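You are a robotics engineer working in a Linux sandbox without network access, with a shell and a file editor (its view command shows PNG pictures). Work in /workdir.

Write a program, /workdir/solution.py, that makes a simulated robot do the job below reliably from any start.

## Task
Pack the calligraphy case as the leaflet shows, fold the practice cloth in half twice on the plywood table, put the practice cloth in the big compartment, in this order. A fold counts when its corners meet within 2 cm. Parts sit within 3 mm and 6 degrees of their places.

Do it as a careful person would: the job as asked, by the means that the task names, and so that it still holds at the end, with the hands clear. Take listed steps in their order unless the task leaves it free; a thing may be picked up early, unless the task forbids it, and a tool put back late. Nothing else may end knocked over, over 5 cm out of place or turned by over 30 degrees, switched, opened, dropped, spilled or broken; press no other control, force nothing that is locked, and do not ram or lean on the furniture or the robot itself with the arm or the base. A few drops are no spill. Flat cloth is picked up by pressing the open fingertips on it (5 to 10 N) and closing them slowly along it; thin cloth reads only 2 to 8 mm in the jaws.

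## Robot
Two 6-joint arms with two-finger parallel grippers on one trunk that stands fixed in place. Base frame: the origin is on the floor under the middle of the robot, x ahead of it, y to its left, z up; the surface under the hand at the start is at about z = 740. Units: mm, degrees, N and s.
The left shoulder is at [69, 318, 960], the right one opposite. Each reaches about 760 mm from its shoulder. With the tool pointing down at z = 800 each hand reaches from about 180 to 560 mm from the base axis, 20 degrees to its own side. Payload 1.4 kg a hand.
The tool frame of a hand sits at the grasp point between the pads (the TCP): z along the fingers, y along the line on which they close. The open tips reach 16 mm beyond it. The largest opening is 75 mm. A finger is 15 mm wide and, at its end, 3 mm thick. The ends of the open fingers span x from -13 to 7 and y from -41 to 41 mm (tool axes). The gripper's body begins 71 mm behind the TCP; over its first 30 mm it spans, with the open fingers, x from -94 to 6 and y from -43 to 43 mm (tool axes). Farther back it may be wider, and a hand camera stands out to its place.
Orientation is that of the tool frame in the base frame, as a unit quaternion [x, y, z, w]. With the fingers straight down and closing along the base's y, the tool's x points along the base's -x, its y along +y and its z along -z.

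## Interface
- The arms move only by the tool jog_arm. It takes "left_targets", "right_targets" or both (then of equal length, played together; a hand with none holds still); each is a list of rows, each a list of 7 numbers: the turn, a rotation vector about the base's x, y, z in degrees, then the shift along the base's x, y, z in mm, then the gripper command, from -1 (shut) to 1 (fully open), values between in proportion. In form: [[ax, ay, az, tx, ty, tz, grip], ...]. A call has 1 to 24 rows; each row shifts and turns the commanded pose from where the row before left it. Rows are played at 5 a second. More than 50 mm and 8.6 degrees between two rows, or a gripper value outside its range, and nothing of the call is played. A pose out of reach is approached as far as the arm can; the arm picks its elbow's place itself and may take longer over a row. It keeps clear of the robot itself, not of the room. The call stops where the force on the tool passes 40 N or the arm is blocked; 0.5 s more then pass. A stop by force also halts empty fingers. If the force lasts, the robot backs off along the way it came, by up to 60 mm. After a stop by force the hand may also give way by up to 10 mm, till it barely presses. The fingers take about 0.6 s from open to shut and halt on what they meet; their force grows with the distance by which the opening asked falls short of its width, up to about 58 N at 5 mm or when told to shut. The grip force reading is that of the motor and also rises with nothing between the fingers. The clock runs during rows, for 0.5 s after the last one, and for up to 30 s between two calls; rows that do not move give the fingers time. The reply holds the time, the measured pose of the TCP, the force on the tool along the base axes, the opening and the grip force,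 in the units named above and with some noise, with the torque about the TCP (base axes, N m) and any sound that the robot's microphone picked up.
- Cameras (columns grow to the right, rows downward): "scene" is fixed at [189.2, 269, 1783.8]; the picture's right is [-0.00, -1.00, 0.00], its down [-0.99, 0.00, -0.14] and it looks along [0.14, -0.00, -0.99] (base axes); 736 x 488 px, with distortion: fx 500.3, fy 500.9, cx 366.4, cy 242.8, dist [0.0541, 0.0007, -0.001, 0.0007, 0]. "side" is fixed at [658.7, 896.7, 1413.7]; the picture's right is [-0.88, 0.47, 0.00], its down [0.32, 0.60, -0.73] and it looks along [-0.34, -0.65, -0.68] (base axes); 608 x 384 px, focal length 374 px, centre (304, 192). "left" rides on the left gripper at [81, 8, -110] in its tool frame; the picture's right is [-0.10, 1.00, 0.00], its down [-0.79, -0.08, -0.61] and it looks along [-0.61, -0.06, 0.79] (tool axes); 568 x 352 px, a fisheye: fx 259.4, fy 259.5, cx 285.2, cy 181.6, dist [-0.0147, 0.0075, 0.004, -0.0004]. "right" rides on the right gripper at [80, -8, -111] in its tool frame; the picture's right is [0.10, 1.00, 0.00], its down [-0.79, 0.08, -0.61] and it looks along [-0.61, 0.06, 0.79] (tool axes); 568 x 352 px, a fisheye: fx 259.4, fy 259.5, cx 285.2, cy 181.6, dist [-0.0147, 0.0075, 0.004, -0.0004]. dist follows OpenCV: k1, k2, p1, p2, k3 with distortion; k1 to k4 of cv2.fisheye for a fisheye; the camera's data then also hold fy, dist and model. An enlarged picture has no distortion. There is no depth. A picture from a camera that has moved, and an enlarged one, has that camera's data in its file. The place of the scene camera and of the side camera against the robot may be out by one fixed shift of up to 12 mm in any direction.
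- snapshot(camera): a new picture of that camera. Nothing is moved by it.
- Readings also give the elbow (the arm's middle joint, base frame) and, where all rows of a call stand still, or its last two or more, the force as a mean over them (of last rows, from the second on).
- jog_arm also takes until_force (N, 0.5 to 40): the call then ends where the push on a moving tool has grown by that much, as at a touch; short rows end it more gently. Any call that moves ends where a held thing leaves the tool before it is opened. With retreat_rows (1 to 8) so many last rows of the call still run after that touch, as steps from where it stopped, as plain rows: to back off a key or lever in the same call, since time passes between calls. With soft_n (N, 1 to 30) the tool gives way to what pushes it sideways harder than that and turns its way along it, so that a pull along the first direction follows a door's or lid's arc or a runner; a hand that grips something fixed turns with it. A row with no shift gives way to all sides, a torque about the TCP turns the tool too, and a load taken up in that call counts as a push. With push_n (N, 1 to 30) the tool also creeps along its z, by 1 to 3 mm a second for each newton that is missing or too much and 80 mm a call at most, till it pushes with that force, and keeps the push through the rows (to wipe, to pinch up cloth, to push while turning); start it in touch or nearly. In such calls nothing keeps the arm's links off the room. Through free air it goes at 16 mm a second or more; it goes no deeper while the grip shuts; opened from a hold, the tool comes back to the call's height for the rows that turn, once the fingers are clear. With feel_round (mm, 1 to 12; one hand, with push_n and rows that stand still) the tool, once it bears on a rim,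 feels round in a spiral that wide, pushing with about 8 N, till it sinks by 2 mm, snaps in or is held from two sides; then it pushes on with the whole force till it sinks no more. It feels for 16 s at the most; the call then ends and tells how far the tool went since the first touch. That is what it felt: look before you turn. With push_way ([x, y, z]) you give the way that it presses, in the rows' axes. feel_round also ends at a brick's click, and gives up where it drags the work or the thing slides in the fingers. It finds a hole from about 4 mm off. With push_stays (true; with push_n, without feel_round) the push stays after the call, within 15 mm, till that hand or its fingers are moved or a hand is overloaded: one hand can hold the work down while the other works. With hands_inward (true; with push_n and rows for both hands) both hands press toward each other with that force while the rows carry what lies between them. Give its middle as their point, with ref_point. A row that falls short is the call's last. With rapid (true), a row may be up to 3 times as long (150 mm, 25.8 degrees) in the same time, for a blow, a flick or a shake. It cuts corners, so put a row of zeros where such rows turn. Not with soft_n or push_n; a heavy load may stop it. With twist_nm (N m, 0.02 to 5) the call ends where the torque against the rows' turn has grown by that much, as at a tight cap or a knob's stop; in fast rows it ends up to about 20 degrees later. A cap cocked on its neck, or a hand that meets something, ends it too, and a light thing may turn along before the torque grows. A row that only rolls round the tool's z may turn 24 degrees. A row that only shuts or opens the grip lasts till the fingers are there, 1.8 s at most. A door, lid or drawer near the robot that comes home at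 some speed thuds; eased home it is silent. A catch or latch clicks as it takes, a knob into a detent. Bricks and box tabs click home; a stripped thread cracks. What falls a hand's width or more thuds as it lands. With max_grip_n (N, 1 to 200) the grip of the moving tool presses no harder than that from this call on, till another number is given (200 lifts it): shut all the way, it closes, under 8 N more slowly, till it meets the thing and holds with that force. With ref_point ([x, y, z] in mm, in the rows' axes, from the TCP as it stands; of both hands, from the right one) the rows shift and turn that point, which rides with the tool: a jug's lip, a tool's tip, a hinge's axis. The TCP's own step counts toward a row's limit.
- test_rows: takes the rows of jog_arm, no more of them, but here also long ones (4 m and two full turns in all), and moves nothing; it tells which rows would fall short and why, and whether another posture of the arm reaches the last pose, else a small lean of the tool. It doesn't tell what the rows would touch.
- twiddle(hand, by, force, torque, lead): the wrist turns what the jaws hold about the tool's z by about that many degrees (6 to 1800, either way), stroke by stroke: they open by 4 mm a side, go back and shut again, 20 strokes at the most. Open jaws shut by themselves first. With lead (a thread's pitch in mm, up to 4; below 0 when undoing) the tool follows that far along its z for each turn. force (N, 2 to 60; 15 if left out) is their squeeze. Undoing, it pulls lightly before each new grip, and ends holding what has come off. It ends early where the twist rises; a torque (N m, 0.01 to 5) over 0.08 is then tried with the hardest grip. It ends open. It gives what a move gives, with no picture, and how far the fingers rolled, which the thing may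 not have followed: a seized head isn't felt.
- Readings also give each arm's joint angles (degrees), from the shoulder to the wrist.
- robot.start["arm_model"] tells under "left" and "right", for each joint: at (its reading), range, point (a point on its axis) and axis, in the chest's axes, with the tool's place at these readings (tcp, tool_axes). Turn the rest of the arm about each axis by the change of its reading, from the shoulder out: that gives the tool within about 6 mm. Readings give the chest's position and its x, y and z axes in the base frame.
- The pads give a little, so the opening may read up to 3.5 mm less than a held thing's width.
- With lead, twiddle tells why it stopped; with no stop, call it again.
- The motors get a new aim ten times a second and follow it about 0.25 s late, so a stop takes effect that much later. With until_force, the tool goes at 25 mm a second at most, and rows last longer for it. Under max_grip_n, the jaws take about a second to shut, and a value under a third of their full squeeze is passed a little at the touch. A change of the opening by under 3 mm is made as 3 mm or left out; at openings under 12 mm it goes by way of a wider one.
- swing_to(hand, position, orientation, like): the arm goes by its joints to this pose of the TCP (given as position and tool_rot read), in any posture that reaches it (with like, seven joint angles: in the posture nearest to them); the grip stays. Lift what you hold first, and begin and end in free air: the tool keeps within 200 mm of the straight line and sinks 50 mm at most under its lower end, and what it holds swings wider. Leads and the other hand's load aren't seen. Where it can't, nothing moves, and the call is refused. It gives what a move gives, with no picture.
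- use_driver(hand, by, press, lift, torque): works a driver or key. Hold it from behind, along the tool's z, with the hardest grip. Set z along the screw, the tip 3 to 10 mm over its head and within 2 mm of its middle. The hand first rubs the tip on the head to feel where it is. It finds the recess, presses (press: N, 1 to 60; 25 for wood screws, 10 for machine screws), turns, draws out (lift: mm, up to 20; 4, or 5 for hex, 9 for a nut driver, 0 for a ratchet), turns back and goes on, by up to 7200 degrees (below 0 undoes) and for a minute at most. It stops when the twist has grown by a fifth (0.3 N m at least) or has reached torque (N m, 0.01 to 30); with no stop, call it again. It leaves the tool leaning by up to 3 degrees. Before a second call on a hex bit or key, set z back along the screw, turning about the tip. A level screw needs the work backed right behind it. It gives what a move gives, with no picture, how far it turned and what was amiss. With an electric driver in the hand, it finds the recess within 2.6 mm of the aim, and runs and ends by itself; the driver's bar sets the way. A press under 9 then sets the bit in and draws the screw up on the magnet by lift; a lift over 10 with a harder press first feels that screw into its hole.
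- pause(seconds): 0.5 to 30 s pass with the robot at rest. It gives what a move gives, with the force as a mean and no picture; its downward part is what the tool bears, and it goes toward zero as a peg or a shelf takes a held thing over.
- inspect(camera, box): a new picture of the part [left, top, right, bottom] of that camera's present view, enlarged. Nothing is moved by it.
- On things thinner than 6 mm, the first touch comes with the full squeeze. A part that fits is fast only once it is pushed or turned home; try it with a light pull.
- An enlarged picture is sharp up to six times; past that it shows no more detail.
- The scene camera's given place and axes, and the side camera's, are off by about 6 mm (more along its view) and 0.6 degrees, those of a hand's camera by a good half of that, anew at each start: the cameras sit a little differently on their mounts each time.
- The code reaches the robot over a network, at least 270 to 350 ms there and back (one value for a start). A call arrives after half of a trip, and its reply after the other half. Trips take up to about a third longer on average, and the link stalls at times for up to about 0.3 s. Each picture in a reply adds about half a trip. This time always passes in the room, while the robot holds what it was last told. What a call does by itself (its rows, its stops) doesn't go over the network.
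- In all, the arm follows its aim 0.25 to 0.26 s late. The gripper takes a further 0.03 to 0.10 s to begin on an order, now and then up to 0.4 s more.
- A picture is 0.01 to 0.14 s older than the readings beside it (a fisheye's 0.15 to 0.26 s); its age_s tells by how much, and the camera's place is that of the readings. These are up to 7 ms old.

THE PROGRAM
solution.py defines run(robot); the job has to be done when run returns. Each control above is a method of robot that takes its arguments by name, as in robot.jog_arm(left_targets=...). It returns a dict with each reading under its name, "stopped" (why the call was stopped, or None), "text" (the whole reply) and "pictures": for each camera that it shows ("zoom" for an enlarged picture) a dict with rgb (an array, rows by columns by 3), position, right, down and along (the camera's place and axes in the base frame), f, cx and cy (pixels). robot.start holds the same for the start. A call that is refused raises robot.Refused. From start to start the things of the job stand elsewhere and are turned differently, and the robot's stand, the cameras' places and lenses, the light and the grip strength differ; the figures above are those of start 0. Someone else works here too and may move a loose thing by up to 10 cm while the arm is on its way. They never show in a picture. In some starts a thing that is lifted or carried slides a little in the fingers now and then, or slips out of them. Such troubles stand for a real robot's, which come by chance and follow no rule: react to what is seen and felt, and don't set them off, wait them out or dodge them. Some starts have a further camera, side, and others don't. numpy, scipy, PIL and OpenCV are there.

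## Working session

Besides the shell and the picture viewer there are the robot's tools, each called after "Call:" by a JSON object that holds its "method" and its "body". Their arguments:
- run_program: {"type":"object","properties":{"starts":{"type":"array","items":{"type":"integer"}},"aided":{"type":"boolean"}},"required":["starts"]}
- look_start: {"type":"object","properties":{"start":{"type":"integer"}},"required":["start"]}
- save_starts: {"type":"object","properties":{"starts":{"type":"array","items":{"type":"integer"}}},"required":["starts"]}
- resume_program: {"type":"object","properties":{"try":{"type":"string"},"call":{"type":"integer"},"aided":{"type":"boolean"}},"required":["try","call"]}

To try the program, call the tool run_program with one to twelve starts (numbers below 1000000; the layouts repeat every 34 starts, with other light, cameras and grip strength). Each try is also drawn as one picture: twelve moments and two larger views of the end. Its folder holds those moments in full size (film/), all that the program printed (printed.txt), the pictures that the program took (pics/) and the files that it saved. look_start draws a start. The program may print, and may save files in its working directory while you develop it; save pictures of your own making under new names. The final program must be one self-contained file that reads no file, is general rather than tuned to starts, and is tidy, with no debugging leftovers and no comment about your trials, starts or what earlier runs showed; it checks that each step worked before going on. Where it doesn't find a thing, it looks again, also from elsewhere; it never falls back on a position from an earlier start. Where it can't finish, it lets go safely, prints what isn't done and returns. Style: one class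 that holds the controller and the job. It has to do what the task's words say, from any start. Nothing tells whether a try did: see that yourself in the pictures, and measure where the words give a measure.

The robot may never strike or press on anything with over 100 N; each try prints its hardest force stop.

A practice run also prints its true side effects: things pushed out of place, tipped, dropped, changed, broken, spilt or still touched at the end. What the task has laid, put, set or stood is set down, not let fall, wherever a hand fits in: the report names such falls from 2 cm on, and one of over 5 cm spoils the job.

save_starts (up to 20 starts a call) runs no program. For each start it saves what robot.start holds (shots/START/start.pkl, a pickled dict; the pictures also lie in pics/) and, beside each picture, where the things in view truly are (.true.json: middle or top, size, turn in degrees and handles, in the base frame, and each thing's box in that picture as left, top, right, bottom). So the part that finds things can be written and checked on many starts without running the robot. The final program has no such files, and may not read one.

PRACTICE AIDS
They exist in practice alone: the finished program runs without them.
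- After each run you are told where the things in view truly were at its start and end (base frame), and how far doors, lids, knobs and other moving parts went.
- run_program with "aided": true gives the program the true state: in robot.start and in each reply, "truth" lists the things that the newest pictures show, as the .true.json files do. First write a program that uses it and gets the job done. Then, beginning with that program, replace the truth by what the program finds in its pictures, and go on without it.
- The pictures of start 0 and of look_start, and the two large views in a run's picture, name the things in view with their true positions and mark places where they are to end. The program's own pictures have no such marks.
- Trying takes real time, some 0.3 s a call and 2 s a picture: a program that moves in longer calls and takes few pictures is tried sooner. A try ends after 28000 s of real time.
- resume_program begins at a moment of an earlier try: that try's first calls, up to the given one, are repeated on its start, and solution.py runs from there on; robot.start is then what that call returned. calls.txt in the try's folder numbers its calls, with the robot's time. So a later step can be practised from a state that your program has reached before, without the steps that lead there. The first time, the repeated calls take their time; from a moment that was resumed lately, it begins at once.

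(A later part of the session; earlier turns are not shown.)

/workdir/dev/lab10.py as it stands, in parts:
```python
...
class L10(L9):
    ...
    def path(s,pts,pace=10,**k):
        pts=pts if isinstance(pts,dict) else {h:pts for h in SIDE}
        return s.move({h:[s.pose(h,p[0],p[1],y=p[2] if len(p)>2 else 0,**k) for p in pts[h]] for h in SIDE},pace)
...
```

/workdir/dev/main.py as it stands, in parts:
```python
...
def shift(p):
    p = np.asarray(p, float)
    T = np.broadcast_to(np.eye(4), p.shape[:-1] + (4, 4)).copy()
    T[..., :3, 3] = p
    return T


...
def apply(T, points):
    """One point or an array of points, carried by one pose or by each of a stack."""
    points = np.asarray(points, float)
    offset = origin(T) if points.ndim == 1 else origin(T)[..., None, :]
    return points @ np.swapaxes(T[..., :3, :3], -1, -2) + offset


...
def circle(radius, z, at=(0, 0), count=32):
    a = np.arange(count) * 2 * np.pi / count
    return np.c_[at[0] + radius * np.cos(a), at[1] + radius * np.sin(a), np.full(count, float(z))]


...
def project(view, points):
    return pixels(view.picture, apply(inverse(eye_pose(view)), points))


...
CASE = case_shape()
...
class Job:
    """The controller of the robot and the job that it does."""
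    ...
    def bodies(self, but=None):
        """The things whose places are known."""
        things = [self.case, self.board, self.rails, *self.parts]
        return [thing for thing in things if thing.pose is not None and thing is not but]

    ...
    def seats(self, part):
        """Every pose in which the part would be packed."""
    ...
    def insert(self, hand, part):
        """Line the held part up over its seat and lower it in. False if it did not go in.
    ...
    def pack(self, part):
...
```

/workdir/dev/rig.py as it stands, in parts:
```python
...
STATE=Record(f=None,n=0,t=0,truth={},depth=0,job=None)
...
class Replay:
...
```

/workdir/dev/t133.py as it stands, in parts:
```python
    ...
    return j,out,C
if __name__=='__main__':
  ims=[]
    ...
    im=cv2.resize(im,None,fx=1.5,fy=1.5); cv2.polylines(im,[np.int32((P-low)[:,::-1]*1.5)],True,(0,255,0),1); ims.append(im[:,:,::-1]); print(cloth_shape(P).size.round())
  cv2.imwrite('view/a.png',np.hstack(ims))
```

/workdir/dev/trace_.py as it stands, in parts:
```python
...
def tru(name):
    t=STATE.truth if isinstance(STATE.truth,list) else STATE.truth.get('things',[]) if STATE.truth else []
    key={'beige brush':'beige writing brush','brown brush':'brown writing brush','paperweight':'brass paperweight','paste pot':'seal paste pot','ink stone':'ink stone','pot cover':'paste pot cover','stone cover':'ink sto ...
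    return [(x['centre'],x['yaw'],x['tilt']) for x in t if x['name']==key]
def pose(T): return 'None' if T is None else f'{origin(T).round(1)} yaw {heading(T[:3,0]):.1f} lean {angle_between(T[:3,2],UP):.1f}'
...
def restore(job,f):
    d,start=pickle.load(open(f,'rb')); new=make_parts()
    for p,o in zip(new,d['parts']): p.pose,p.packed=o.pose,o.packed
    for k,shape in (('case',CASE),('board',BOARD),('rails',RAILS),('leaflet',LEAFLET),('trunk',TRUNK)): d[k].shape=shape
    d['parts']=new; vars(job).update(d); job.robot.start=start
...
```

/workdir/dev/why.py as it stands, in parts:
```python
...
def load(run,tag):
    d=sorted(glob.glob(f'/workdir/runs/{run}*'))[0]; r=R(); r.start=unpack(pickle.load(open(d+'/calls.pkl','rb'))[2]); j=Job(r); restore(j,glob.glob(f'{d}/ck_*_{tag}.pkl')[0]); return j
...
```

```bash
cd /workdir; for r in 050 051 052 053 054 055 056 057 058 059; do for d in runs/${r}_start*; do [ -f $d/log.txt ] && l=$(grep -E '## (C|V|f1) .*\]' $d/log.txt | grep -E 'f1|s[0-9]+ *$' | sed -E 's/.*## //; s/C \[[0-9,]*\] \[[-0-9,]*\] -?[0-9]+ //' | tr '\n' '|') && [ -n "$l" ] && echo ${d#runs/} $(grep -o '## V.*' $d/log.txt) $l; done; done | cut -c1-170; ls -la --time-style=full-iso src/38* src_059/38* ; ls -d --full-time -l runs/05*_start* | awk '{print $7,$9}' | sed 's/_start.*//' | sort -k2 -u | cut -c1-8,19-
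```

```text
051_start105 f1 [0,15] [17,14]|
051_start130 f1 [0,9] [-5,8]|
051_start17 f1 [4,1] [-1,3]|
051_start266 f1 [4,18] [27,15]|
051_start31 f1 [-17,30] [14,31]|
051_start41 f1 [2,14] [23,10]|
051_start42 f1 [2,13] [21,10]|
051_start43 f1 [3,14] [20,13]|
051_start51 f1 [-2,15] [18,14]|
051_start77 f1 [4,14] [21,12]|
051_start81 f1 [-9,17] [3,16]|
051_start85 f1 [4,5] [2,4]|
052_start105 f1 [14,7] [-2,6]|
052_start130 f1 [11,-1] [0,-1]|
052_start17 f1 [4,2] [-2,2]|
052_start266 f1 [9,0] [-2,1]|
052_start31 f1 [11,3] [3,2]|
052_start41 f1 [3,4] [0,3]|
052_start42 f1 [2,5] [-2,5]|
052_start43 f1 [9,0] [-3,0]|
052_start51 f1 [7,2] [-3,2]|
052_start77 f1 [1,5] [-2,4]|
052_start81 f1 [8,7] [-3,6]|
052_start85 f1 [3,4] [0,3]|
054_start105 f1 [9,7] [3,6]|[[6,-19],[-11,-7],[-7,-1]]s22|[[6,-18],[-11,-7],[-8,-1]]s22|[[13,-1],[-11,-6],[-8,-1]]s25|
054_start130 f1 [10,2] [2,1]|[[2,-29],[-5,-18],[-2,-16]]s29|[[6,-24],[-5,-18],[-2,-17]]s25|
054_start17 f1 [0,5] [-2,4]|[[6,-4],[-6,-5],[-7,0]]s14|[[8,-2],[-5,-6],[-7,-1]]s16|[[4,3],[-5,-4],[-8,-1]]s13|
054_start31 f1 [13,1] [1,2]|[[16,-2],[4,-4],[5,-3]]s16|[[16,-2],[4,-4],[5,-3]]s16|[[17,5],[2,-17],[3,-16]]s27|
054_start41 f1 [-2,8] [3,7]|[[4,-10],[-3,-3],[0,4]]s15|[[4,-9],[-3,-4],[0,3]]s13|[[12,6],[-11,-26],[-9,-20]]s39|
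054_start42 f1 [0,7] [0,6]|[[8,-5],[-17,-14],[-16,-8]]s27|[[9,-4],[-15,-15],[-15,-9]]s26|[[14,8],[-16,-21],[-16,-14]]s42|
054_start43 f1 [3,3] [-2,2]|[[6,-3],[-2,-4],[-5,-1]]s12|[[9,1],[-2,-3],[-5,-1]]s15|[[15,3],[-2,-5],[-4,-2]]s20|
054_start51 f1 [5,2] [-2,1]|[[9,-1],[-1,5],[-3,7]]s15|[[9,-1],[-1,5],[-3,6]]s15|[[15,10],[-1,3],[-3,5]]s19|
054_start65 f1 [12,1] [0,0]|[[14,-2],[1,2],[1,2]]s14|[[13,-2],[1,1],[0,2]]s14|[[18,3],[4,1],[4,2]]s18|
054_start77 f1 [4,2] [-2,2]|[[5,-3],[-3,1],[-5,3]]s13|[[8,1],[-4,1],[-6,3]]s15|[[7,6],[-3,0],[-5,1]]s14|
054_start81 f1 [1,4] [0,4]|[[5,-4],[-7,-3],[-6,2]]s13|[[6,-3],[-6,-3],[-6,1]]s13|[[15,3],[-2,-6],[-1,-5]]s19|
054_start85 f1 [5,2] [-1,3]|[[6,-4],[-4,2],[-4,4]]s14|[[8,-2],[-3,1],[-3,3]]s13|[[35,40],[-3,1],[-5,0]]s57|
055_start105 f1 [4,2] [-2,3]|[[10,-4],[-4,-5],[-5,-2]]s16|[[10,-2],[-3,-4],[-4,-2]]s15|[[18,9],[-2,-14],[-4,-11]]s30|
055_start130 f1 [6,2] [-1,2]|[[12,-1],[2,2],[1,4]]s12|[[16,3],[3,2],[2,4]]s16|[[22,11],[7,-1],[7,-1]]s25|
055_start17 f1 [5,2] [-1,2]|[[11,-8],[-3,-10],[-4,-7]]s16|[[12,-6],[-2,-10],[-4,-8]]s17|[[19,9],[-1,-8],[-2,-8]]s27|
055_start31 f1 [6,4] [-3,3]|[[12,-2],[7,1],[5,4]]s12|[[11,-2],[6,0],[4,3]]s11|[[16,5],[4,-12],[2,-9]]s21|
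055_start41 f1 [-2,6] [0,5]|[[6,-8],[-3,-10],[-2,-4]]s11|[[6,-7],[-3,-10],[-2,-4]]s10|[[24,17],[-6,-11],[-6,-11]]s44|
055_start42 f1 [6,2] [0,2]|[[12,-8],[-9,-8],[-9,-5]]s22|[[12,-6],[-9,-8],[-9,-6]]s21|[[13,1],[-7,-5],[-7,-4]]s21|
055_start43 f1 [7,2] [-1,3]|[[8,-7],[-3,-7],[-3,-4]]s12|[[10,-3],[-4,-6],[-4,-4]]s15|[[16,5],[-4,-19],[-4,-15]]s31|
055_start51 f1 [3,2] [-2,2]|[[10,-4],[-3,-3],[-5,-1]]s16|[[11,-3],[-3,-3],[-4,-1]]s16|[[16,7],[-2,-9],[-4,-8]]s25|
055_start65 f1 [5,-3] [-2,-1]|[[12,-2],[3,7],[1,7]]s15|[[12,-1],[2,7],[0,7]]s15|[[20,16],[3,3],[2,3]]s26|
055_start77 f1 [3,4] [1,4]|[[11,-2],[-3,-4],[-2,0]]s14|[[11,-1],[-3,-4],[-2,0]]s14|
055_start81 f1 [5,2] [0,2]|[[9,-7],[1,1],[1,3]]s13|[[10,-5],[1,1],[1,3]]s13|[[19,16],[3,-1],[2,-1]]s25|
055_start85 f1 [6,3] [-1,2]|[[10,-5],[-1,3],[-3,5]]s17|[[11,-5],[-1,2],[-2,4]]s17|[[21,16],[0,1],[-1,2]]s26|
056_start105 f1 [7,1] [0,0]|[[11,-2],[3,10],[3,11]]s15|[[12,-1],[3,10],[3,10]]s14|[[16,8],[1,6],[1,7]]s18|
056_start130 f1 [8,5] [-2,4]|[[11,-7],[-10,-18],[-12,-14]]s24|[[11,-6],[-10,-18],[-12,-14]]s25|[[20,13],[-12,-24],[-14,-20]]s49|
056_start17 f1 [4,3] [-2,3]|[[13,1],[-2,-2],[-3,1]]s16|[[13,3],[-2,-2],[-3,1]]s17|[[13,3],[-1,-2],[-3,-1]]s17|
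056_start31 f1 [4,3] [-3,1]|[[9,-5],[-2,-7],[-4,-4]]s14|[[10,-5],[-4,-6],[-6,-3]]s17|[[20,20],[4,-3],[2,-2]]s28|
056_start41 f1 [7,3] [-15,19]|[[12,-3],[-14,-7],[-27,13]]s42|[[13,-2],[-14,-7],[-27,13]]s43|[[13,2],[-11,-5],[-9,-3]]s25|
056_start42 f1 [5,2] [-3,1]|[[11,-1],[3,-6],[1,-4]]s12|[[12,0],[4,-6],[1,-5]]s13|[[11,4],[10,-3],[9,1]]s12|
056_start43 f1 [4,3] [-1,3]|[[11,-4],[2,-8],[1,-5]]s12|[[11,-2],[2,-8],[1,-5]]s12|[[23,8],[-2,-9],[-2,-3]]s30|
056_start51 f1 [0,6] [-1,7]|[[10,-5],[4,2],[4,9]]s16|[[11,-3],[3,1],[3,9]]s15|[[18,6],[3,2],[3,8]]s19|
056_start65 f1 [6,0] [-3,2]|[[10,-4],[-2,-3],[-4,-1]]s15|[[10,-3],[-1,-3],[-3,-1]]s13|[[12,3],[1,-1],[-1,2]]s13|
056_start77 f1 [2,4] [1,4]|[[9,-3],[1,3],[2,7]]s13|[[11,0],[1,4],[2,7]]s12|[[13,0],[2,2],[1,3]]s13|
056_start81 f1 [5,3] [-2,3]|[[12,-3],[4,0],[2,3]]s13|[[12,-1],[4,0],[2,3]]s12|[[14,3],[3,2],[1,4]]s14|
056_start85 f1 [8,1] [0,1]|[[11,-2],[-2,-3],[-2,-2]]s14|[[11,-2],[-2,-3],[-2,-3]]s14|[[14,1],[3,-3],[2,-2]]s14|
057_start105 f1 [7,2] [-2,2]|[[11,-7],[11,4],[9,7]]s15|[[12,-6],[11,5],[8,7]]s14|[[17,4],[11,8],[9,10]]s17|
057_start130 f1 [6,3] [-1,3]|[[12,-2],[0,0],[-1,3]]s15|[[13,1],[0,0],[-1,2]]s15|[[15,5],[0,1],[-2,4]]s18|
057_start17 f1 [1,6] [1,6]|[[13,-3],[4,-1],[6,6]]s14|[[13,-1],[4,0],[5,5]]s13|[[15,4],[5,2],[5,6]]s16|
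057_start37 f1 [9,0] [-2,0]|[[11,-6],[12,4],[10,5]]s13|[[11,-5],[12,5],[10,5]]s13|[[15,2],[10,6],[8,7]]s15|
057_start41 f1 [0,5] [-1,4]|[[12,-2],[3,2],[2,7]]s14|[[13,-1],[4,3],[3,7]]s13|[[14,4],[2,3],[1,6]]s15|
057_start42 f1 [2,5] [-3,5]|[[9,-7],[-3,-9],[-5,-4]]s15|[[10,-6],[-2,-10],[-4,-5]]s15|[[14,2],[-1,-3],[-4,0]]s19|
057_start43 f1 [1,5] [1,6]|[[9,-11],[1,-11],[3,-6]]s14|[[7,-12],[-3,-11],[0,-7]]s14|[[10,-8],[0,-11],[1,-6]]s13|[[25,13],[2,-10],[2,-8]]s33|
057_start51 f1 [3,6] [0,6]|[[7,-15],[-2,-10],[-2,-4]]s17|[[8,-13],[-2,-11],[-2,-5]]s15|[[13,-4],[-1,-7],[-1,-2]]s15|
057_start61 f1 [3,3] [1,3]|[[11,-3],[-7,-5],[-6,-2]]s18|[[11,-2],[-7,-5],[-7,-3]]s18|[[14,3],[-6,-2],[-6,1]]s21|
057_start77 f1 [3,4] [1,3]|[[13,-4],[1,0],[3,3]]s14|[[14,-2],[2,0],[2,3]]s14|[[16,4],[1,1],[2,5]]s16|
057_start81 f1 [5,2] [-1,3]|[[5,-26],[1,-14],[1,-12]]s27|[[8,-28],[1,-16],[0,-14]]s29|[[9,-23],[0,-16],[0,-14]]s25|
057_start85 f1 [5,3] [3,3]|[[11,-5],[1,2],[4,5]]s13|[[17,1],[2,1],[5,4]]s17|[[18,5],[2,3],[4,6]]s19|
058_start105 f1 [9,2] [1,2]|[[3,-7],[7,17],[9,19]]s27|[[6,-6],[5,18],[7,19]]s25|[[12,4],[3,12],[4,13]]s14|
058_start130 f1 [6,3] [0,3]|[[5,0],[-4,3],[-4,6]]s11|[[6,1],[-4,5],[-4,8]]s13|[[10,6],[-5,2],[-6,5]]s17|
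058_start17 f1 [6,1] [-2,1]|[[6,-1],[5,12],[3,14]]s16|[[8,1],[5,12],[3,13]]s13|[[13,8],[3,9],[1,10]]s15|
058_start37 f1 [9,-1] [-2,0]|[[5,-5],[0,4],[-2,4]]s12|[[5,-4],[-2,4],[-3,3]]s11|[[13,5],[-1,4],[-2,4]]s16|
058_start41 f1 [5,4] [-27,15]|[[3,-12],[-3,-1],[-27,22]]s46|[[3,-10],[-3,-2],[-24,19]]s40|
058_start42 f1 [5,2] [-3,2]|[[5,-3],[-9,-4],[-12,-1]]s18|[[6,-3],[-9,-5],[-11,-3]]s17|[[10,1],[-8,-2],[-11,0]]s21|
058_start43 f1 [6,1] [-1,1]|[[6,-3],[8,16],[7,17]]s20|[[7,-1],[7,15],[5,16]]s17|[[13,6],[5,11],[3,13]]s14|
058_start51 f1 [5,2] [-2,2]|[[5,-1],[14,27],[12,29]]s31|[[5,0],[11,28],[9,29]]s30|[[12,6],[8,16],[7,17]]s18|
058_start61 f1 [3,3] [-1,3]|[[5,-5],[1,6],[0,9]]s16|[[6,-4],[0,5],[-1,8]]s15|[[14,8],[0,5],[-1,7]]s16|
058_start77 f1 [8,2] [0,2]|[[5,-2],[8,22],[9,23]]s25|[[12,7],[8,21],[9,23]]s25|[[14,6],[3,13],[3,14]]s15|
058_start81 f1 [3,5] [-1,4]|[[1,-2],[6,12],[6,16]]s19|[[3,-1],[5,12],[3,16]]s17|[[11,6],[3,8],[2,12]]s13|
058_start85 f1 [1,4] [0,4]|[[4,-7],[-2,-1],[-1,4]]s13|[[9,-1],[-1,0],[0,4]]s11|[[13,4],[-1,1],[-1,5]]s15|
059_start279 f1 [5,4] [-20,18]|[[2,-9],[1,1],[-17,20]]s35|[[4,-8],[1,0],[-18,18]]s34|[[12,5],[-1,1],[-2,4]]s15|
059_start280 f1 [8,1] [0,1]|[[2,-10],[-1,1],[-1,1]]s12|[[4,-8],[-1,1],[-1,1]]s11|[[11,3],[-2,2],[-2,3]]s14|
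059_start304 f1 [6,2] [-2,2]|[[4,-5],[0,-1],[-2,1]]s10|[[7,-1],[-1,-1],[-2,1]]s10|[[11,4],[-1,2],[-3,4]]s15|
-rw-r--r-- 1 agent agent 9068 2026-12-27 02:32:33.347608011 +0000 src/38_cloth_model.py
-rw-r--r-- 1 agent agent 9068 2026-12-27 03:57:54.445304344 +0000 src_059/38_cloth_model.py
23:18:51 runs/050
23:42:52 runs/051
00:11:17 runs/052
00:26:56 runs/053
00:53:36 runs/054
01:10:42 runs/055
01:32:52 runs/056
01:59:01 runs/057
02:13:06 runs/058
02:38:55 runs/059
```

```bash
cd /workdir; cat dev/s.py; grep -n 'CROSS\|SLIDE\|PACKED' dev/trace_.py | cut -c1-420; for k in 340 345 349 353 355 356 358 362 366 371 372 373; do echo == $k; awk '/PACKED.*brown/{print; exit} /CROSS|SLIDE|PACKED|INSERT/{print}' runs/060_start$k/log.txt | cut -c1-200 | head -14; done
```

```text
"""short story of a run: python dev/s.py RUN_startK from to"""
import sys,re,glob
d=sorted(glob.glob(f'/workdir/runs/{sys.argv[1]}*'))[0]; a,b=(int(sys.argv[2]),int(sys.argv[3])) if len(sys.argv)>2 else (0,9999); pat=sys.argv[4] if len(sys.argv)>4 else 'PLAN|PICK|CROSS|SLIDE|PUTDOWN|INSERT|PACKED|RAKE|SURVEY|dest|recognise|STOP|REFUSED|##'
for l in open(d+'/log.txt'):
    m=re.match(r'\[ *(\d+) +(\d+)\] *(.*)',l)
    if m and a<=int(m[1])<=b and re.search(pat,m[3]):
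        l=re.sub(r'np.float64\(([^)]*)\)',r'\1',m[3]); l=re.sub(r'\[ +','[',l); l=re.sub(r' +',' ',l); l=re.sub(r'\.0?(?=[ ,\])])','',l)
        l=re.sub(r'\[\((0\.\d+|1|0), [\d.]+\)(, \([\d., ]+\))*\] ','',l); l=re.sub(r' q \[.*','',l); l=re.sub(r'cpu [\d.]+ ','',l); l=l.replace('recognise','rec').replace(', ',',')
        print(m[1],l[:int(sys.argv[5]) if len(sys.argv)>5 else 170])
31:    f=s.misfit(part,part.pose); log('PACKED',part.name,f'beside {f.beside:.2f} above {f.above:.2f}')
52:    f=s.misfit(part,part.pose); log('CROSS',part.name,[v.placed for v in views],LAST.fit.count,LAST.fit.share,pose(part.pose),'moved',(origin(part.pose)-origin(p)).round(1),f'beside {f.beside:.2f} above {f.above:.1f} along {f.along:.1f}','incase',apply(inverse(s.case.pose),origin(part.pose)).round(2).tolist(),'true',tru(part.name)); save(views[1],[part],'cross',s.bodies(part))
54:after(Job,'slide',lambda r,s,part:log('SLIDE',part.name))
== 340
[ 94   147] INSERT beige brush True
[ 99   155] CROSS beige brush [np.True_, np.True_] [294] [0.98] [ 390.5 -150.5  762.4] yaw -0.0 lean 0.6 moved [-0.2  0.  -1.1] beside 0.86 above 0.4 along 0.7 incase [-1.83, -8.71, 22.41] true [([398
[ 99   155] PACKED beige brush beside 0.86 above 0.36
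[136   224] INSERT brown brush True
[141   232] CROSS brown brush [np.True_, np.True_] [379] [0.61] [ 390.2 -180.9  765.4] yaw -0.4 lean 1.3 moved [-1.2  0.9  2.4] beside 1.39 above 4.7 along 1.0 incase [-2.14, -39.11, 25.42] true [([39
[159   257] CROSS brown brush [np.True_, np.True_] [279] [0.95] [ 391.6 -181.7  763. ] yaw -0.1 lean 0.1 moved [0. 0. 0.] beside 1.15 above 0.2 along 0.4 incase [-0.75, -39.92, 23.04] true [([399.0, -
[159   257] SLIDE brown brush
[159   257] PACKED brown brush beside 1.15 above 0.17
== 345
[ 83   132] INSERT beige brush True
[ 88   141] CROSS beige brush [np.True_, np.True_] [306] [0.93] [ 452.9 -144.2  763. ] yaw 0.2 lean 0.5 moved [-0.4  0.  -0.7] beside 0.98 above 0.8 along 0.5 incase [-1.59, -8.31, 22.95] true [([449.
[ 88   141] PACKED beige brush beside 0.98 above 0.76
[126   214] INSERT brown brush True
[131   223] CROSS brown brush [np.True_, np.True_] [372] [0.79] [ 453.4 -174.2  763.9] yaw 0.2 lean 0.4 moved [-0.2 -0.1  0.9] beside 0.84 above 1.3 along 0.1 incase [-1.23, -38.3, 23.91] true [([449.
[131   223] PACKED brown brush beside 0.84 above 1.25
== 349
[ 87   136] INSERT beige brush True
[ 92   145] CROSS beige brush [np.True_, np.True_] [289] [0.96] [ 343.1 -282.9  762.3] yaw 0.1 lean 0.5 moved [ 0.2 -0.  -0.9] beside 0.76 above -0.0 along 0.1 incase [-1.22, -8.35, 22.33] true [([348
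[ 92   145] PACKED beige brush beside 0.76 above -0.02
[134   221] INSERT brown brush True
[139   229] CROSS brown brush [np.True_, np.True_] [330] [0.62] [ 345.9 -314.   764.4] yaw -0.6 lean 1.7 moved [-0.   0.6  1.3] beside 3.06 above 4.5 along 2.6 incase [1.54, -39.42, 24.42] true [([348
[160   258] CROSS brown brush [np.True_, np.True_] [348] [0.53] [ 343.8 -314.5  763.1] yaw -0.0 lean 0.0 moved [0. 0. 0.] beside 1.15 above 0.1 along 0.6 incase [-0.52, -39.92, 23.06] true [([347.0, -
[160   258] SLIDE brown brush
[160   258] PACKED brown brush beside 1.15 above 0.13
== 353
[ 87   139] INSERT beige brush True
[ 92   149] CROSS beige brush [np.True_, np.True_] [289] [0.88] [ 397.2 -145.5  762.6] yaw -0.0 lean 0.3 moved [-0.4  0.  -0.4] beside 1.00 above 0.2 along 0.7 incase [-1.83, -8.38, 22.63] true [([398
[ 92   149] PACKED beige brush beside 1.00 above 0.19
[135   225] INSERT brown brush True
[140   233] CROSS brown brush [np.True_, np.True_] [377] [0.81] [ 397.6 -175.5  764.9] yaw 0.1 lean 0.8 moved [-0.8 -0.1  1.7] beside 0.96 above 3.2 along 0.3 incase [-1.44, -38.32, 24.94] true [([400
[162   262] CROSS brown brush [np.True_, np.True_] [353] [0.59] [ 399.  -177.3  763. ] yaw -0.1 lean 0.0 moved [0. 0. 0.] beside 1.72 above 0.1 along 1.1 incase [-0.02, -40.15, 23.05] true [([400.0, -
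[162   262] SLIDE brown brush
[162   262] PACKED brown brush beside 1.72 above 0.10
== 355
[ 89   145] INSERT beige brush True
[ 94   154] CROSS beige brush [np.True_, np.True_] [374] [0.89] [ 391.6 -144.4  762.5] yaw -0.9 lean 0.8 moved [-0.1  0.  -1.2] beside 0.79 above 0.7 along 0.6 incase [-1.67, -9.04, 22.48] true [([399
[ 94   154] PACKED beige brush beside 0.79 above 0.69
[141   237] INSERT brown brush True
[146   246] CROSS brown brush [np.True_, np.True_] [379] [0.78] [ 391.  -173.8  764.8] yaw -0.6 lean 1.5 moved [-0.8 -0.2  0.9] beside 1.24 above 4.5 along 0.8 incase [-1.93, -38.43, 24.76] true [([39
[162   271] CROSS brown brush [np.True_, np.True_] [355] [0.69] [ 402.2 -174.9  765.2] yaw -1.5 lean 3.1 moved [-0.6  0.8 -2.5] beside 10.83 above 6.9 along 10.4 incase [9.28, -39.36, 25.2] true [([39
[162   271] SLIDE brown brush
[184   302] CROSS brown brush [np.True_, np.True_] [355] [0.82] [ 389.3 -173.7  764.5] yaw -0.6 lean 0.9 moved [-0.3 -0.1  1.5] beside 2.71 above 3.1 along 2.5 incase [-3.61, -38.38, 24.47] true [([39
[184   302] SLIDE brown brush
[209   338] CROSS brown brush [np.True_, np.True_] [349] [0.81] [ 389.6 -173.9  765.6] yaw -0.6 lean 0.9 moved [-1.1 -0.2  2.6] beside 2.40 above 4.2 along 2.2 incase [-3.34, -38.52, 25.64] true [([39
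[209   338] SLIDE brown brush
[233   372] CROSS brown brush [np.True_, np.True_] [278] [0.96] [ 391.7 -175.2  762.5] yaw -0.7 lean 0.1 moved [ 0.4  0.1 -0.6] beside 0.85 above -0.3 along 0.1 incase [-1.2, -39.82, 22.48] true [([39
[233   372] SLIDE brown brush
[233   372] PACKED brown brush beside 0.85 above -0.30
== 356
[ 89   140] INSERT beige brush True
[ 94   147] CROSS beige brush [np.True_, np.True_] [296] [0.98] [ 491.5 -197.4  762.5] yaw -0.3 lean 0.3 moved [ 0.2  0.  -0.7] beside 0.69 above -0.1 along 0.0 incase [-1.12, -8.61, 22.48] true [([49
[ 94   147] PACKED beige brush beside 0.69 above -0.08
[138   225] INSERT brown brush True
[143   233] CROSS brown brush [np.True_, np.True_] [357] [0.85] [ 490.8 -227.3  764.7] yaw -0.5 lean 1.0 moved [-0.8 -0.1  0.8] beside 0.89 above 3.4 along 0.5 incase [-1.61, -38.46, 24.66] true [([49
[158   255] CROSS brown brush [np.True_, np.True_] [353] [0.57] [ 491.9 -228.7  763. ] yaw -0.5 lean 0.0 moved [0. 0. 0.] beside 1.16 above 0.0 along 0.6 incase [-0.47, -39.85, 23.01] true [([499.0, -
[158   255] SLIDE brown brush
[158   255] PACKED brown brush beside 1.16 above 0.02
== 358
[ 87   138] INSERT beige brush True
[ 92   145] CROSS beige brush [np.True_, np.True_] [266] [0.95] [ 348.5 -294.6  762.4] yaw 0.4 lean 0.8 moved [ 0.4  0.1 -1.9] beside 0.78 above 0.6 along 0.6 incase [-0.52, -8.61, 22.4] true [([350.0
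[ 92   145] PACKED beige brush beside 0.78 above 0.64
[134   226] INSERT brown brush True
[139   234] CROSS brown brush [np.True_, np.True_] [357] [0.79] [ 348.6 -324.3  763.8] yaw 0.4 lean 0.2 moved [-0.5 -0.1  0.8] beside 0.91 above 0.9 along 0.5 incase [-0.62, -38.28, 23.84] true [([350
[139   234] PACKED brown brush beside 0.91 above 0.93
== 362
[ 90   133] INSERT beige brush True
[ 95   141] CROSS beige brush [np.True_, np.True_] [365] [0.87] [ 350.2 -157.4  763. ] yaw 0.5 lean 1.1 moved [ 0.5  0.1 -2.5] beside 1.98 above 1.9 along 1.8 incase [0.68, -8.46, 22.99] true [([352.0
[113   166] CROSS beige brush [np.True_, np.True_] [357] [0.87] [ 349.8 -157.2  762.5] yaw 0.5 lean 0.3 moved [ 0.2  0.  -0.5] beside 1.60 above -0.2 along 1.4 incase [0.3, -8.29, 22.53] true [([350.0
[113   166] SLIDE beige brush
[113   166] PACKED beige brush beside 1.60 above -0.16
[151   234] INSERT brown brush True
[156   243] CROSS brown brush [np.True_, np.True_] [386] [0.64] [ 348.3 -187.4  765.2] yaw 0.6 lean 1.1 moved [-0.7  1.5  2.1] beside 0.80 above 4.1 along 0.3 incase [-1.44, -38.48, 25.19] true [([350
[178   270] CROSS brown brush [np.True_, np.True_] [362] [0.57] [ 349.6 -188.9  763. ] yaw 0.5 lean 0.0 moved [0. 0. 0.] beside 1.47 above 0.0 along 0.9 incase [-0.2, -40.01, 23.02] true [([350.0, -18
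[178   270] SLIDE brown brush
[178   270] PACKED brown brush beside 1.47 above 0.04
== 366
[ 92   136] INSERT beige brush True
[ 97   144] CROSS beige brush [np.True_, np.True_] [321] [0.85] [ 398.8 -194.1  763.4] yaw -0.1 lean 1.2 moved [-0.6  0.  -1.5] beside 0.96 above 2.6 along 0.2 incase [-0.87, -8.35, 23.43] true [([401
[ 97   144] PACKED beige brush beside 0.96 above 2.56
[136   214] INSERT brown brush True
[141   226] CROSS brown brush [np.True_, np.True_] [358] [0.68] [ 397.6 -224.   764.1] yaw -0.2 lean 0.7 moved [-0.3 -0.1  1.1] beside 1.22 above 2.4 along 0.8 incase [-1.91, -38.27, 24.11] true [([39
[141   226] PACKED brown brush beside 1.22 above 2.39
== 371
[103   167] INSERT beige brush True
[109   177] CROSS beige brush [np.True_, np.True_] [272] [0.9] [ 449.9 -157.3  762.7] yaw -1.2 lean 1.0 moved [-0.7  0.1 -1.1] beside 0.86 above 1.5 along 0.5 incase [-1.64, -8.54, 22.71] true [([449.
[109   177] PACKED beige brush beside 0.86 above 1.47
[154   258] INSERT brown brush True
[159   271] CROSS brown brush [np.True_, np.True_] [366] [0.55] [ 471.5 -188.8  766.3] yaw -0.9 lean 2.3 moved [0. 0. 0.] beside 21.93 above 5.3 along 21.7 incase [20.64, -39.63, 26.28] true [([450.0,
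== 372
[ 83   133] INSERT beige brush True
[ 89   142] CROSS beige brush [np.True_, np.True_] [296] [0.95] [ 449.3 -250.   763.2] yaw 0.3 lean 0.1 moved [-0.1 -0.   0.1] beside 0.95 above 0.4 along 0.3 incase [-0.8, -9.72, 23.23] true [([449.0
[ 89   142] PACKED beige brush beside 0.95 above 0.38
[142   249] CROSS brown brush [np.True_, np.True_] [393] [0.86] [438.4 -75.2 750.2] yaw 1.3 lean 2.2 moved [ 0.6 -0.1 -0.4] beside 184.07 above -11.4 along 3.3 incase [2.23, 143.83, 10.19] true [([439
[156   274] INSERT brown brush True
[162   288] CROSS brown brush [np.True_, np.True_] [354] [0.69] [ 441.2 -257.4  764.4] yaw 1.8 lean 0.8 moved [-0.6 -0.2  1.4] beside 0.65 above 2.8 along 0.2 incase [-0.85, -38.41, 24.45] true [([442
[177   311] CROSS brown brush [np.True_, np.True_] [335] [0.58] [ 447.2 -259.   763. ] yaw 1.6 lean 0.0 moved [0. 0. 0.] beside 6.44 above 0.1 along 6.3 incase [5.16, -40.14, 23.03] true [([442.0, -25
[177   311] SLIDE brown brush
[200   344] CROSS brown brush [np.True_, np.True_] [335] [0.51] [ 444.4 -259.   763.3] yaw 1.7 lean 0.2 moved [0. 0. 0.] beside 3.73 above 0.6 along 3.5 incase [2.37, -40.08, 23.3] true [([439.0, -258
[200   344] SLIDE brown brush
[222   374] CROSS brown brush [np.True_, np.True_] [360] [0.67] [ 439.7 -257.8  765.2] yaw 1.5 lean 0.8 moved [ 1.3 -0.5  2.1] beside 1.56 above 3.5 along 1.3 incase [-2.36, -38.75, 25.15] true [([439
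[222   374] SLIDE brown brush
[244   410] CROSS brown brush [np.True_, np.True_] [381] [0.68] [ 440.4 -257.4  764.5] yaw 1.8 lean 0.9 moved [ 0.1 -0.2  0.8] beside 0.94 above 3.0 along 0.6 incase [-1.68, -38.39, 24.54] true [([439
[244   410] SLIDE brown brush
== 373
[ 89   131] INSERT beige brush True
[ 94   140] CROSS beige brush [np.True_, np.True_] [296] [0.89] [ 401.9 -193.8  763. ] yaw -0.4 lean 0.5 moved [ 0.5  0.1 -1.6] beside 1.60 above 0.9 along 1.3 incase [0.24, -8.25, 23.03] true [([401.
[ 94   140] PACKED beige brush beside 1.60 above 0.86
[133   208] INSERT brown brush True
[138   216] CROSS brown brush [np.True_, np.True_] [358] [0.82] [ 399.4 -223.8  764.4] yaw -0.3 lean 1.0 moved [-0.1 -0.1  1.3] beside 1.32 above 3.2 along 0.9 incase [-2.02, -38.3, 24.39] true [([398
[160   246] CROSS brown brush [np.True_, np.True_] [279] [0.88] [ 400.7 -225.4  762.2] yaw -0.4 lean 0.1 moved [ 0.5  0.1 -0.8] beside 1.05 above -0.7 along 0.4 incase [-0.69, -39.88, 22.24] true [([3
[160   246] SLIDE brown brush
[160   246] PACKED brown brush beside 1.05 above -0.67
```

```bash
cd /workdir; sed -n 1,293p src/20_vision.py | grep -n '' | sed -n '60,293p' | cut -d: -f2-; sed -n 1,30p dev/trace_.py | cut -c1-260; grep -n 'def restore\|def checkpoint' -A6 dev/trace_.py | cut -c1-260
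```

```text
def ray_depth(shape, eye, rays):
    """How far each unit ray from the eye goes before it enters the shape; infinite if it misses."""
    depth = np.full(len(rays), np.inf)
    for planes in shape.planes:
        slope = rays @ planes[:, :3].T
        slope[np.abs(slope) < 1e-9] = 1e-9
        t = -(planes[:, :3] @ eye + planes[:, 3] + 0.05) / slope
        enter, leave = np.where(slope < 0, t, -np.inf).max(1), np.where(slope > 0, t, np.inf).min(1)
        depth = np.where((enter < leave) & (leave > 0), np.minimum(depth, enter), depth)
    return depth


def hidden(body, eye, points):
    """Which of the points the body hides from the eye."""
    back = inverse(body.pose)
    eye = apply(back, eye)
    sight = apply(back, points) - eye
    rays, out = unit(sight), np.zeros(len(points), bool)
    centre = body.shape.points.mean(0)
    near = norm(np.cross(centre - eye, rays)) < norm(body.shape.points - centre).max()
    if near.any():
        out[near] = ray_depth(body.shape, eye, rays[near]) < norm(sight[near]) - 0.4
    return out


# ---------------------------------------------------------------------------------------- pictures

def camera_pose(picture):
    T = shift(picture['position'])
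    axes = np.array([picture[k] for k in ('right', 'down', 'along')], float).T
    T[:3, :3] = Rotation.from_matrix(axes).as_matrix()
    return T


def make_view(picture, carrier, mount=np.eye(4), white=None, blockers=()):
    """A picture from a camera that sits at mount on a carrier (anything with a pose).

    The blockers are shapes that ride on the carrier and hide part of the picture.
    """
    smooth = cv2.GaussianBlur((picture['rgb'].astype(np.float32) / 255) ** 0.75, (0, 0), 0.7)
    return Record(picture=picture, image=smooth, carrier=carrier, mount=mount, white=white,
                  blockers=blockers)


def riders(view):
    return [Record(shape=shape, pose=view.carrier.pose) for shape in view.blockers]


def eye_pose(view):
    return view.carrier.pose @ view.mount


def pixels(lens, points):
    """The pixel indices of points given in the camera's axes."""
    x, y, z = np.moveaxis(points, -1, 0)
    k = lens.get('dist')
    if lens.get('model') == 'fisheye':
        r = np.hypot(x, y) + 1e-12
        t = np.arctan2(r, z)
        scale = t * np.polyval([*k[3::-1], 1], t * t) / r
        u, v = x * scale, y * scale
    else:
        u, v = x / np.maximum(z, 1), y / np.maximum(z, 1)
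        if lens.get('model') == 'radial':
            r2 = u * u + v * v
            scale = np.polyval([k[4], k[1], k[0], 1], r2)
            u, v = (u * scale + 2 * k[2] * u * v + k[3] * (r2 + 2 * u * u),
                    v * scale + 2 * k[3] * u * v + k[2] * (r2 + 2 * v * v))
    f = lens['f']
    return np.stack([f * u + lens['cx'], lens.get('fy', f) * v + lens['cy']], -1) - 0.5


def project(view, points):
    return pixels(view.picture, apply(inverse(eye_pose(view)), points))


def in_picture(view, uv, margin=3):
    lens = view.picture
    size = np.array(lens['rgb'].shape[1::-1])
    inside = ((uv > margin) & (uv < size - 1 - margin)).all(-1)
    if lens.get('model') == 'fisheye':
        inside &= norm(uv - (lens['cx'], lens['cy'])) < 1.08 * lens['f'] - margin
    return inside


def sample(image, uv):
    """The image at a two-dimensional array of pixel positions."""
    uv = uv.astype(np.float32)
    return cv2.remap(image, uv[..., 0], uv[..., 1], cv2.INTER_LINEAR,
                     borderMode=cv2.BORDER_REPLICATE)


def outline(view, body, spacing, others=()):
    """Points along the body's visible edges, spacing pixels apart, and their outward normals.

    The sides of a polished body mirror the ground, so only the edges of its top count.
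    """
    shape, to_camera = body.shape, inverse(eye_pose(view)) @ body.pose
    eye = origin(inverse(to_camera))
    sight = unit(eye - shape.a)
    f1, f2 = (sight * shape.n1).sum(1), (sight * shape.n2).sum(1)
    rim = (f1 > 0) != (f2 > 0)
    shown = rim | (shape.sharp & (f1 > 0.05) & (f2 > 0.05))
    if shape.polished:
        shown &= np.maximum(shape.n1 @ body.pose[2, :3], shape.n2 @ body.pose[2, :3]) > 0.5
    shown = np.flatnonzero(shown)
    along = shape.b - shape.a
    lengths = norm(along[shown]) * view.picture['f'] / norm(eye - (shape.a + along / 2)[shown])
    ends = np.cumsum(lengths)
    stations = np.arange(spacing / 2, lengths.sum(), spacing)
    k = np.searchsorted(ends, stations)
    edge = shown[k]
    points = shape.b[edge] - along[edge] * ((ends[k] - stations) / lengths[k])[:, None]
    seen = apply(to_camera, points)
    uv = pixels(view.picture, seen)
    keep = np.flatnonzero((seen[:, 2] > 20) & in_picture(view, uv))
    for other in [body, *riders(view), *(b for b in others if b is not body)]:
        keep = keep[~hidden(other, origin(eye_pose(view)), apply(body.pose, points[keep]))]
    edge = edge[keep]
    way = unit(along[edge]) * np.where(f1[edge] > 0, 0.1, -0.1)[:, None]
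    ahead = pixels(view.picture, seen[keep] + way @ to_camera[:3, :3].T)
    return Record(points=points[keep], uv=uv[keep], rim=rim[edge], polarity=shape.polarity[edge],
                  normal=unit(ahead - uv[keep])[:, ::-1] * [-1, 1])


def seek_edges(view, line, reach):
    """For each outline point: how far along its normal the likeliest edge lies, and its weight."""
    steps = np.arange(-reach - 1, reach + 1.01, 0.5)
    across = line.uv[:, None] + steps[:, None] * line.normal[:, None]
    tangent = line.normal[:, None, ::-1] * [1, -1]
    profile = sum(sample(view.image, across + k * tangent) for k in (-1.2, 0, 1.2)) / 3
    change = profile[:, 2:] - profile[:, :-2]
    slope = np.where(line.polarity[:, None] * change.sum(2) < 0, 0, norm(change))
    middle, steps = slope[:, 1:-1], steps[2:-2]
    peaks = (middle >= slope[:, :-2]) & (middle > slope[:, 2:]) & (middle > 0.006)
    merit = peaks * np.sqrt(middle) * np.exp(-(steps / reach) ** 2)
    row, k = np.arange(len(merit)), merit.argmax(1)
    before, peak, after = slope[row, k], slope[row, k + 1], slope[row, k + 2]
    offset = steps[k] + 0.25 * (before - after) / np.minimum(before - 2 * peak + after, -1e-9)
    weight = np.where(merit[row, k] > 0, np.minimum(1, peak / 0.03), 0)
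    return np.where(weight > 0, offset, 0), weight


def doubt_about(pose, frame, spreads):
    """The covariance, in a pose's own axes, of turns about and shifts along the axes of a frame."""
    T = inverse(pose) @ frame
    carry = np.kron(np.eye(2), T[:3, :3])
    carry[3:, :3] = np.radians(np.cross(origin(T), T[:3, :3].T).T)
    return carry @ np.diag(np.square(spreads)) @ carry.T


def unknown(thing, spread, prior=None):
    """A pose to be fitted, with its prior: six spreads, or a covariance, in its own axes."""
    spread = np.asarray(spread, float)
    covariance = np.diag(spread ** 2) if spread.ndim == 1 else spread
    return Record(thing=thing, prior=thing.pose if prior is None else prior,
                  weight=np.linalg.inv(covariance))


def align(views, bodies, unknowns, reaches, others=(), spacing=5):
    """Move the unknown poses (of bodies or camera carriers) till the bodies' edges meet the views'.

    Edges are sought within each of the reaches (pixels) in turn. Returns, for each body, how many
    outline points were in view and what share of them found its edge, and the information that
    the edges hold on the unknowns.
    """
    slots = {id(u.thing): slice(6 * k, 6 * k + 6) for k, u in enumerate(unknowns)}
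    size = 6 * len(unknowns)
    information = np.zeros((size, size))
    for reach in reaches:
        found = []
        for view in views:
            for number, body in enumerate(bodies):
                line = outline(view, body, spacing, [*bodies, *others])
                if not len(line.uv):
                    continue
                offset, weight = seek_edges(view, line, reach)
                world = apply(body.pose, line.points)
                slope = np.stack([((project(view, world + 0.05 * d) - line.uv) * line.normal).sum(1)
                                  for d in np.eye(3)], 1) / 0.05
                row = np.zeros((len(world), size))
                for thing, sign in ((body, 1), (view.carrier, -1)):
                    if id(thing) in slots:
                        own, lever = sign * slope @ thing.pose[:3, :3], apply(inverse(thing.pose), world)
                        row[:, slots[id(thing)]] = np.c_[np.radians(np.cross(lever, own)), own]
                leeway = np.maximum(1, body.shape.rounded * norm(slope))
                found.append((row, offset, weight, leeway, np.full(len(world), number)))
        if not found:
            return Record(count=np.zeros(len(bodies)), share=np.zeros(len(bodies)),
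                          information=information)
        J, offset, weight, leeway, owner = map(np.concatenate, zip(*found))
        prior, pull, step = np.zeros((size, size)), np.zeros(size), np.zeros(size)
        for u in unknowns:
            k = slots[id(u.thing)]
            prior[k, k], pull[k] = u.weight, u.weight @ untwist(inverse(u.thing.pose) @ u.prior)
        for narrowing in (2, 3, 4, 5):
            scale = max(0.7, reach / narrowing)
            trust = weight / (1 + ((offset - J @ step) / scale) ** 2) ** 2 * 0.3 / scale
            information = (J.T * trust) @ J
            step = np.linalg.solve(information + prior, (J.T * trust) @ offset + pull)
        for u in unknowns:
            u.thing.pose = u.thing.pose @ twist(step[slots[id(u.thing)]])
    met = np.minimum(1, 2 * weight) * (np.abs(offset - J @ step) < leeway)
    count = np.bincount(owner, minlength=len(bodies))
    return Record(count=count, share=np.bincount(owner, met, len(bodies)) / np.maximum(count, 1),
                  information=information)


def best_slide(view, bodies, span, others=(), spacing=9):
    """The shift of the bodies' outlines in the picture, within span pixels, that meets most edges."""
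    lines = [outline(view, body, spacing, [*bodies, *others]) for body in bodies]
    uv, normal, polarity = (np.concatenate([getattr(line, key) for line in lines])
                            for key in ('uv', 'normal', 'polarity'))
    if not len(uv):
        return np.zeros(2)
    steps = np.linspace(-span, span, 2 * int(span / 1.5) + 1)
    slides = np.stack(grid(steps, steps), 1)
    moved = uv + slides[:, None]
    change = sample(view.image, moved + 1.2 * normal) - sample(view.image, moved - 1.2 * normal)
    slope = np.where(polarity * change.sum(2) < 0, 0, norm(change))
    return slides[np.tanh(slope / 0.06).mean(1).argmax()]


def plan_view(view, low, high, z, cell):
    """The colours on the plane at height z, rows along x and columns along y; NaN where unseen."""
    xs, ys = np.arange(low[0], high[0], cell), np.arange(low[1], high[1], cell)
    points = np.stack(np.broadcast_arrays(xs[:, None], ys, z), -1)
    uv = project(view, points)
    colour = sample(view.picture['rgb'], uv).astype(np.float32) + 1
    return np.where(in_picture(view, uv, 0)[..., None], colour, np.nan)


"""dev only: logging of the part handling"""
from rig import *
import rig
def tru(name):
    t=STATE.truth if isinstance(STATE.truth,list) else STATE.truth.get('things',[]) if STATE.truth else []
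    key={'beige brush':'beige writing brush','brown brush':'brown writing brush','paperweight':'brass paperweight','paste pot':'seal paste pot','ink stone':'ink stone','pot cover':'paste pot cover','stone cover':'ink stone cover','seal':'stone seal','ink bottl
    return [(x['centre'],x['yaw'],x['tilt']) for x in t if x['name']==key]
def pose(T): return 'None' if T is None else f'{origin(T).round(1)} yaw {heading(T[:3,0]):.1f} lean {angle_between(T[:3,2],UP):.1f}'
def save(view,bodies,tag,others=(),scale=2):
    os.makedirs('ov',exist_ok=True); cv2.imwrite(f'ov/{STATE.n:04d}_{tag}.jpg',draw(view,[b for b in bodies if b.pose is not None],scale,others),[cv2.IMWRITE_JPEG_QUALITY,88])
def rec(r,part,view,spot,reach,field,others,expected=None):
    log('recognise',part.name,f'merit {r.merit:.2f}',[(round(float(f.edges),2),round(float(f.colour),2)) for f in r.fits[:5]],pose(r.pose),'moved',None if expected is None else (origin(r.pose)-origin(expected)).round(1),'true',tru(part.name))
    if expected is not None: save(view,[part],'rec',others)
after(M,'recognise',rec)
def planned(r,s,part): 
    if r is None: return log('PLAN none',part.name)
    T=part.pose@r.entry.pose; log('PLAN',part.name,r.hand,'grasp',origin(r.grasp.pose).round(1),'cost',r.grasp.cost,round(r.cost),'' if r.entry is r.grasp else 'ASKEW %s'%untwist(inverse(r.grasp.pose)@r.entry.pose).round(),'tool',origin(T).round(),'tilt',round
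after(Job,'plan',planned)
after(Job,'destination',lambda r,s,part,plan:log('dest',pose(inverse(s.case.pose)@r[0]),r[1]))
after(Job,'pick',lambda r,s,part,plan:log('PICK',part.name,r,'gap',s.arms[plan.hand].gap))
def pre_hold(s,hand,view,fresh=False,resting=False): return s.arms[hand].hold,time.process_time()
def held(r,p,s,hand,view,fresh=False,resting=False):
    arm=s.arms[hand]; part=arm.held; d=untwist(arm.hold@inverse(p[0])); d[3:]=origin(arm.hold)-origin(p[0])
    txt=''
    if hand=='right' and not resting:
        f=s.misfit(part,part.pose); txt=f'beside {f.beside:.2f} above {f.above:.1f} off {untwist(inverse(f.seat)@part.pose)}'
    log('hold',hand,r,LAST.fit.count,LAST.fit.share,'change',d,txt,'cpu',round(time.process_time()-p[1],2),'true',tru(part.name),'est',pose(part.pose)); save(view,[part,s.case,s.board],'hold',s.bodies(part))
after(Job,'measure_hold',held,pre_hold)
after(Job,'insert',lambda r,s,hand,part:log('INSERT',part.name,r))
def packed(r,s,part):
41:def checkpoint(job,tag):
42-    d={k:v for k,v in vars(job).items() if k!='robot'}; pickle.dump((d,job.robot.start),open(f'ck_{STATE.n}_{tag}.pkl','wb'))
43:def restore(job,f):
44-    d,start=pickle.load(open(f,'rb')); new=make_parts()
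45-    for p,o in zip(new,d['parts']): p.pose,p.packed=o.pose,o.packed
46-    for k,shape in (('case',CASE),('board',BOARD),('rails',RAILS),('leaflet',LEAFLET),('trunk',TRUNK)): d[k].shape=shape
47-    d['parts']=new; vars(job).update(d); job.robot.start=start
48-after(Job,'plan_rake',lambda r,s,part:log('RAKE',part.name,r[0],origin(r[1][0]).round(),origin(r[1][-1]).round(),'tilt',round(angle_between(r[1][0][:3,2],-UP))))
49-
```

```bash
cd /workdir; cp -r src src_060; cp dev/main.py dev/main_060.py; mkdir -p seatdata; cat > dev/t151.py <<'E'
import sys; sys.path.insert(0,'/workdir/dev')
from trace_ import *
import trace_,glob
trace_.save=lambda *a,**k:None
for name in sys.argv[1:]:
    d='/workdir/runs/'+name; f=glob.glob(d+'/ck_*_p0.pkl')[0]; n=int(f.split('ck_')[1].split('_')[0])
    r=Replay(d); out=[]
    class J(Job):
        def check_seat(s,hand,part):
            s.exp=part.pose; Job.check_seat(s,hand,part); s.exp=None
        def cross_check(s,part,views,spread):
            if getattr(s,'exp',None) is not None:
                t=[x for x in STATE.truth if 'calligraphy case'==x['name']]
                out.append(pickle.dumps(dict(n=STATE.n,part=part,views=views,others=s.bodies(part),case=s.case,exp=s.exp,true=tru(part.name),truecase=t[0]['centre'] if t else None)))
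            Job.cross_check(s,part,views,spread)
    j=J(r); restore(j,f); STATE.n=n; k=0; c=0
    while c<n: k+=1; c+=not isinstance(r.c[k][2],str)
    r.k=k; STATE.f=open('/dev/null','w')
    try: j.pack(j.parts[0]); j.pack(j.parts[1])
    except (Done,RuntimeError) as e: print('done',e,STATE.n)
    pickle.dump(out,open(f'/workdir/seatdata/{name}.pkl','wb')); print(name,len(out),STATE.n,flush=True)
E
(timeout 280 python dev/t151.py 060_start{340,345,349,353,355,356} & timeout 280 python dev/t151.py 060_start{371,372,358,362,366,373}; wait)
```

```text
060_start340 3 159
060_start345 2 131
060_start349 3 160
060_start353 3 162
060_start355 6 233
060_start356 3 158
done no hand can reach the brown brush where it lies 309
060_start371 2 309
060_start372 6 244
060_start358 2 139
060_start362 4 178
060_start366 2 141
060_start373 3 160
```

```bash
cd /workdir; cat > dev/t152.py <<'E'
import sys; sys.path.insert(0,'/workdir/dev')
from rig import *
import glob
D=[(f[-7:-4],pickle.loads(b)) for f in sorted(glob.glob('/workdir/seatdata/*.pkl')) for b in pickle.load(open(f,'rb'))]
def fix(d):
    for o in d['others']:
        if len(o.shape.points)==len(CASE.points) and np.allclose(o.shape.points,CASE.points): o.shape=CASE
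    return d
if __name__=='__main__':
    tiles=[]
    for k,d in D:
        part=d['part']
        if 'brown' not in part.name or (k,d['n']) not in [('371',159),('372',177),('355',162),('349',139),('340',159),('362',156)]: continue
        part.pose=d['case'].pose@part.seats[0]@shift((1.1,0,0))
        for v in d['views']:
            im=cv2.resize(v.picture['rgb'][:,:,::-1],None,fx=2,fy=2,interpolation=cv2.INTER_CUBIC); im=np.uint8(255*(im/255)**0.65)
            for x in (-105,57,67.5,105):
                u=project(v,apply(part.pose,[(x,-12,0),(x,12,0)]))*2
                for q in u: cv2.circle(im,tuple(int(a) for a in q),2,(0,255,0),-1)
            cv2.putText(im,f"{k} {d['n']}",(5,20),0,.7,(0,255,255),2); tiles.append(cv2.resize(im,(720,446)))
    cv2.imwrite('view/a.png',np.vstack([np.hstack(tiles[i:i+4]) for i in range(0,12,4)]))
E
python dev/t152.py
```

```text
(no output)
```

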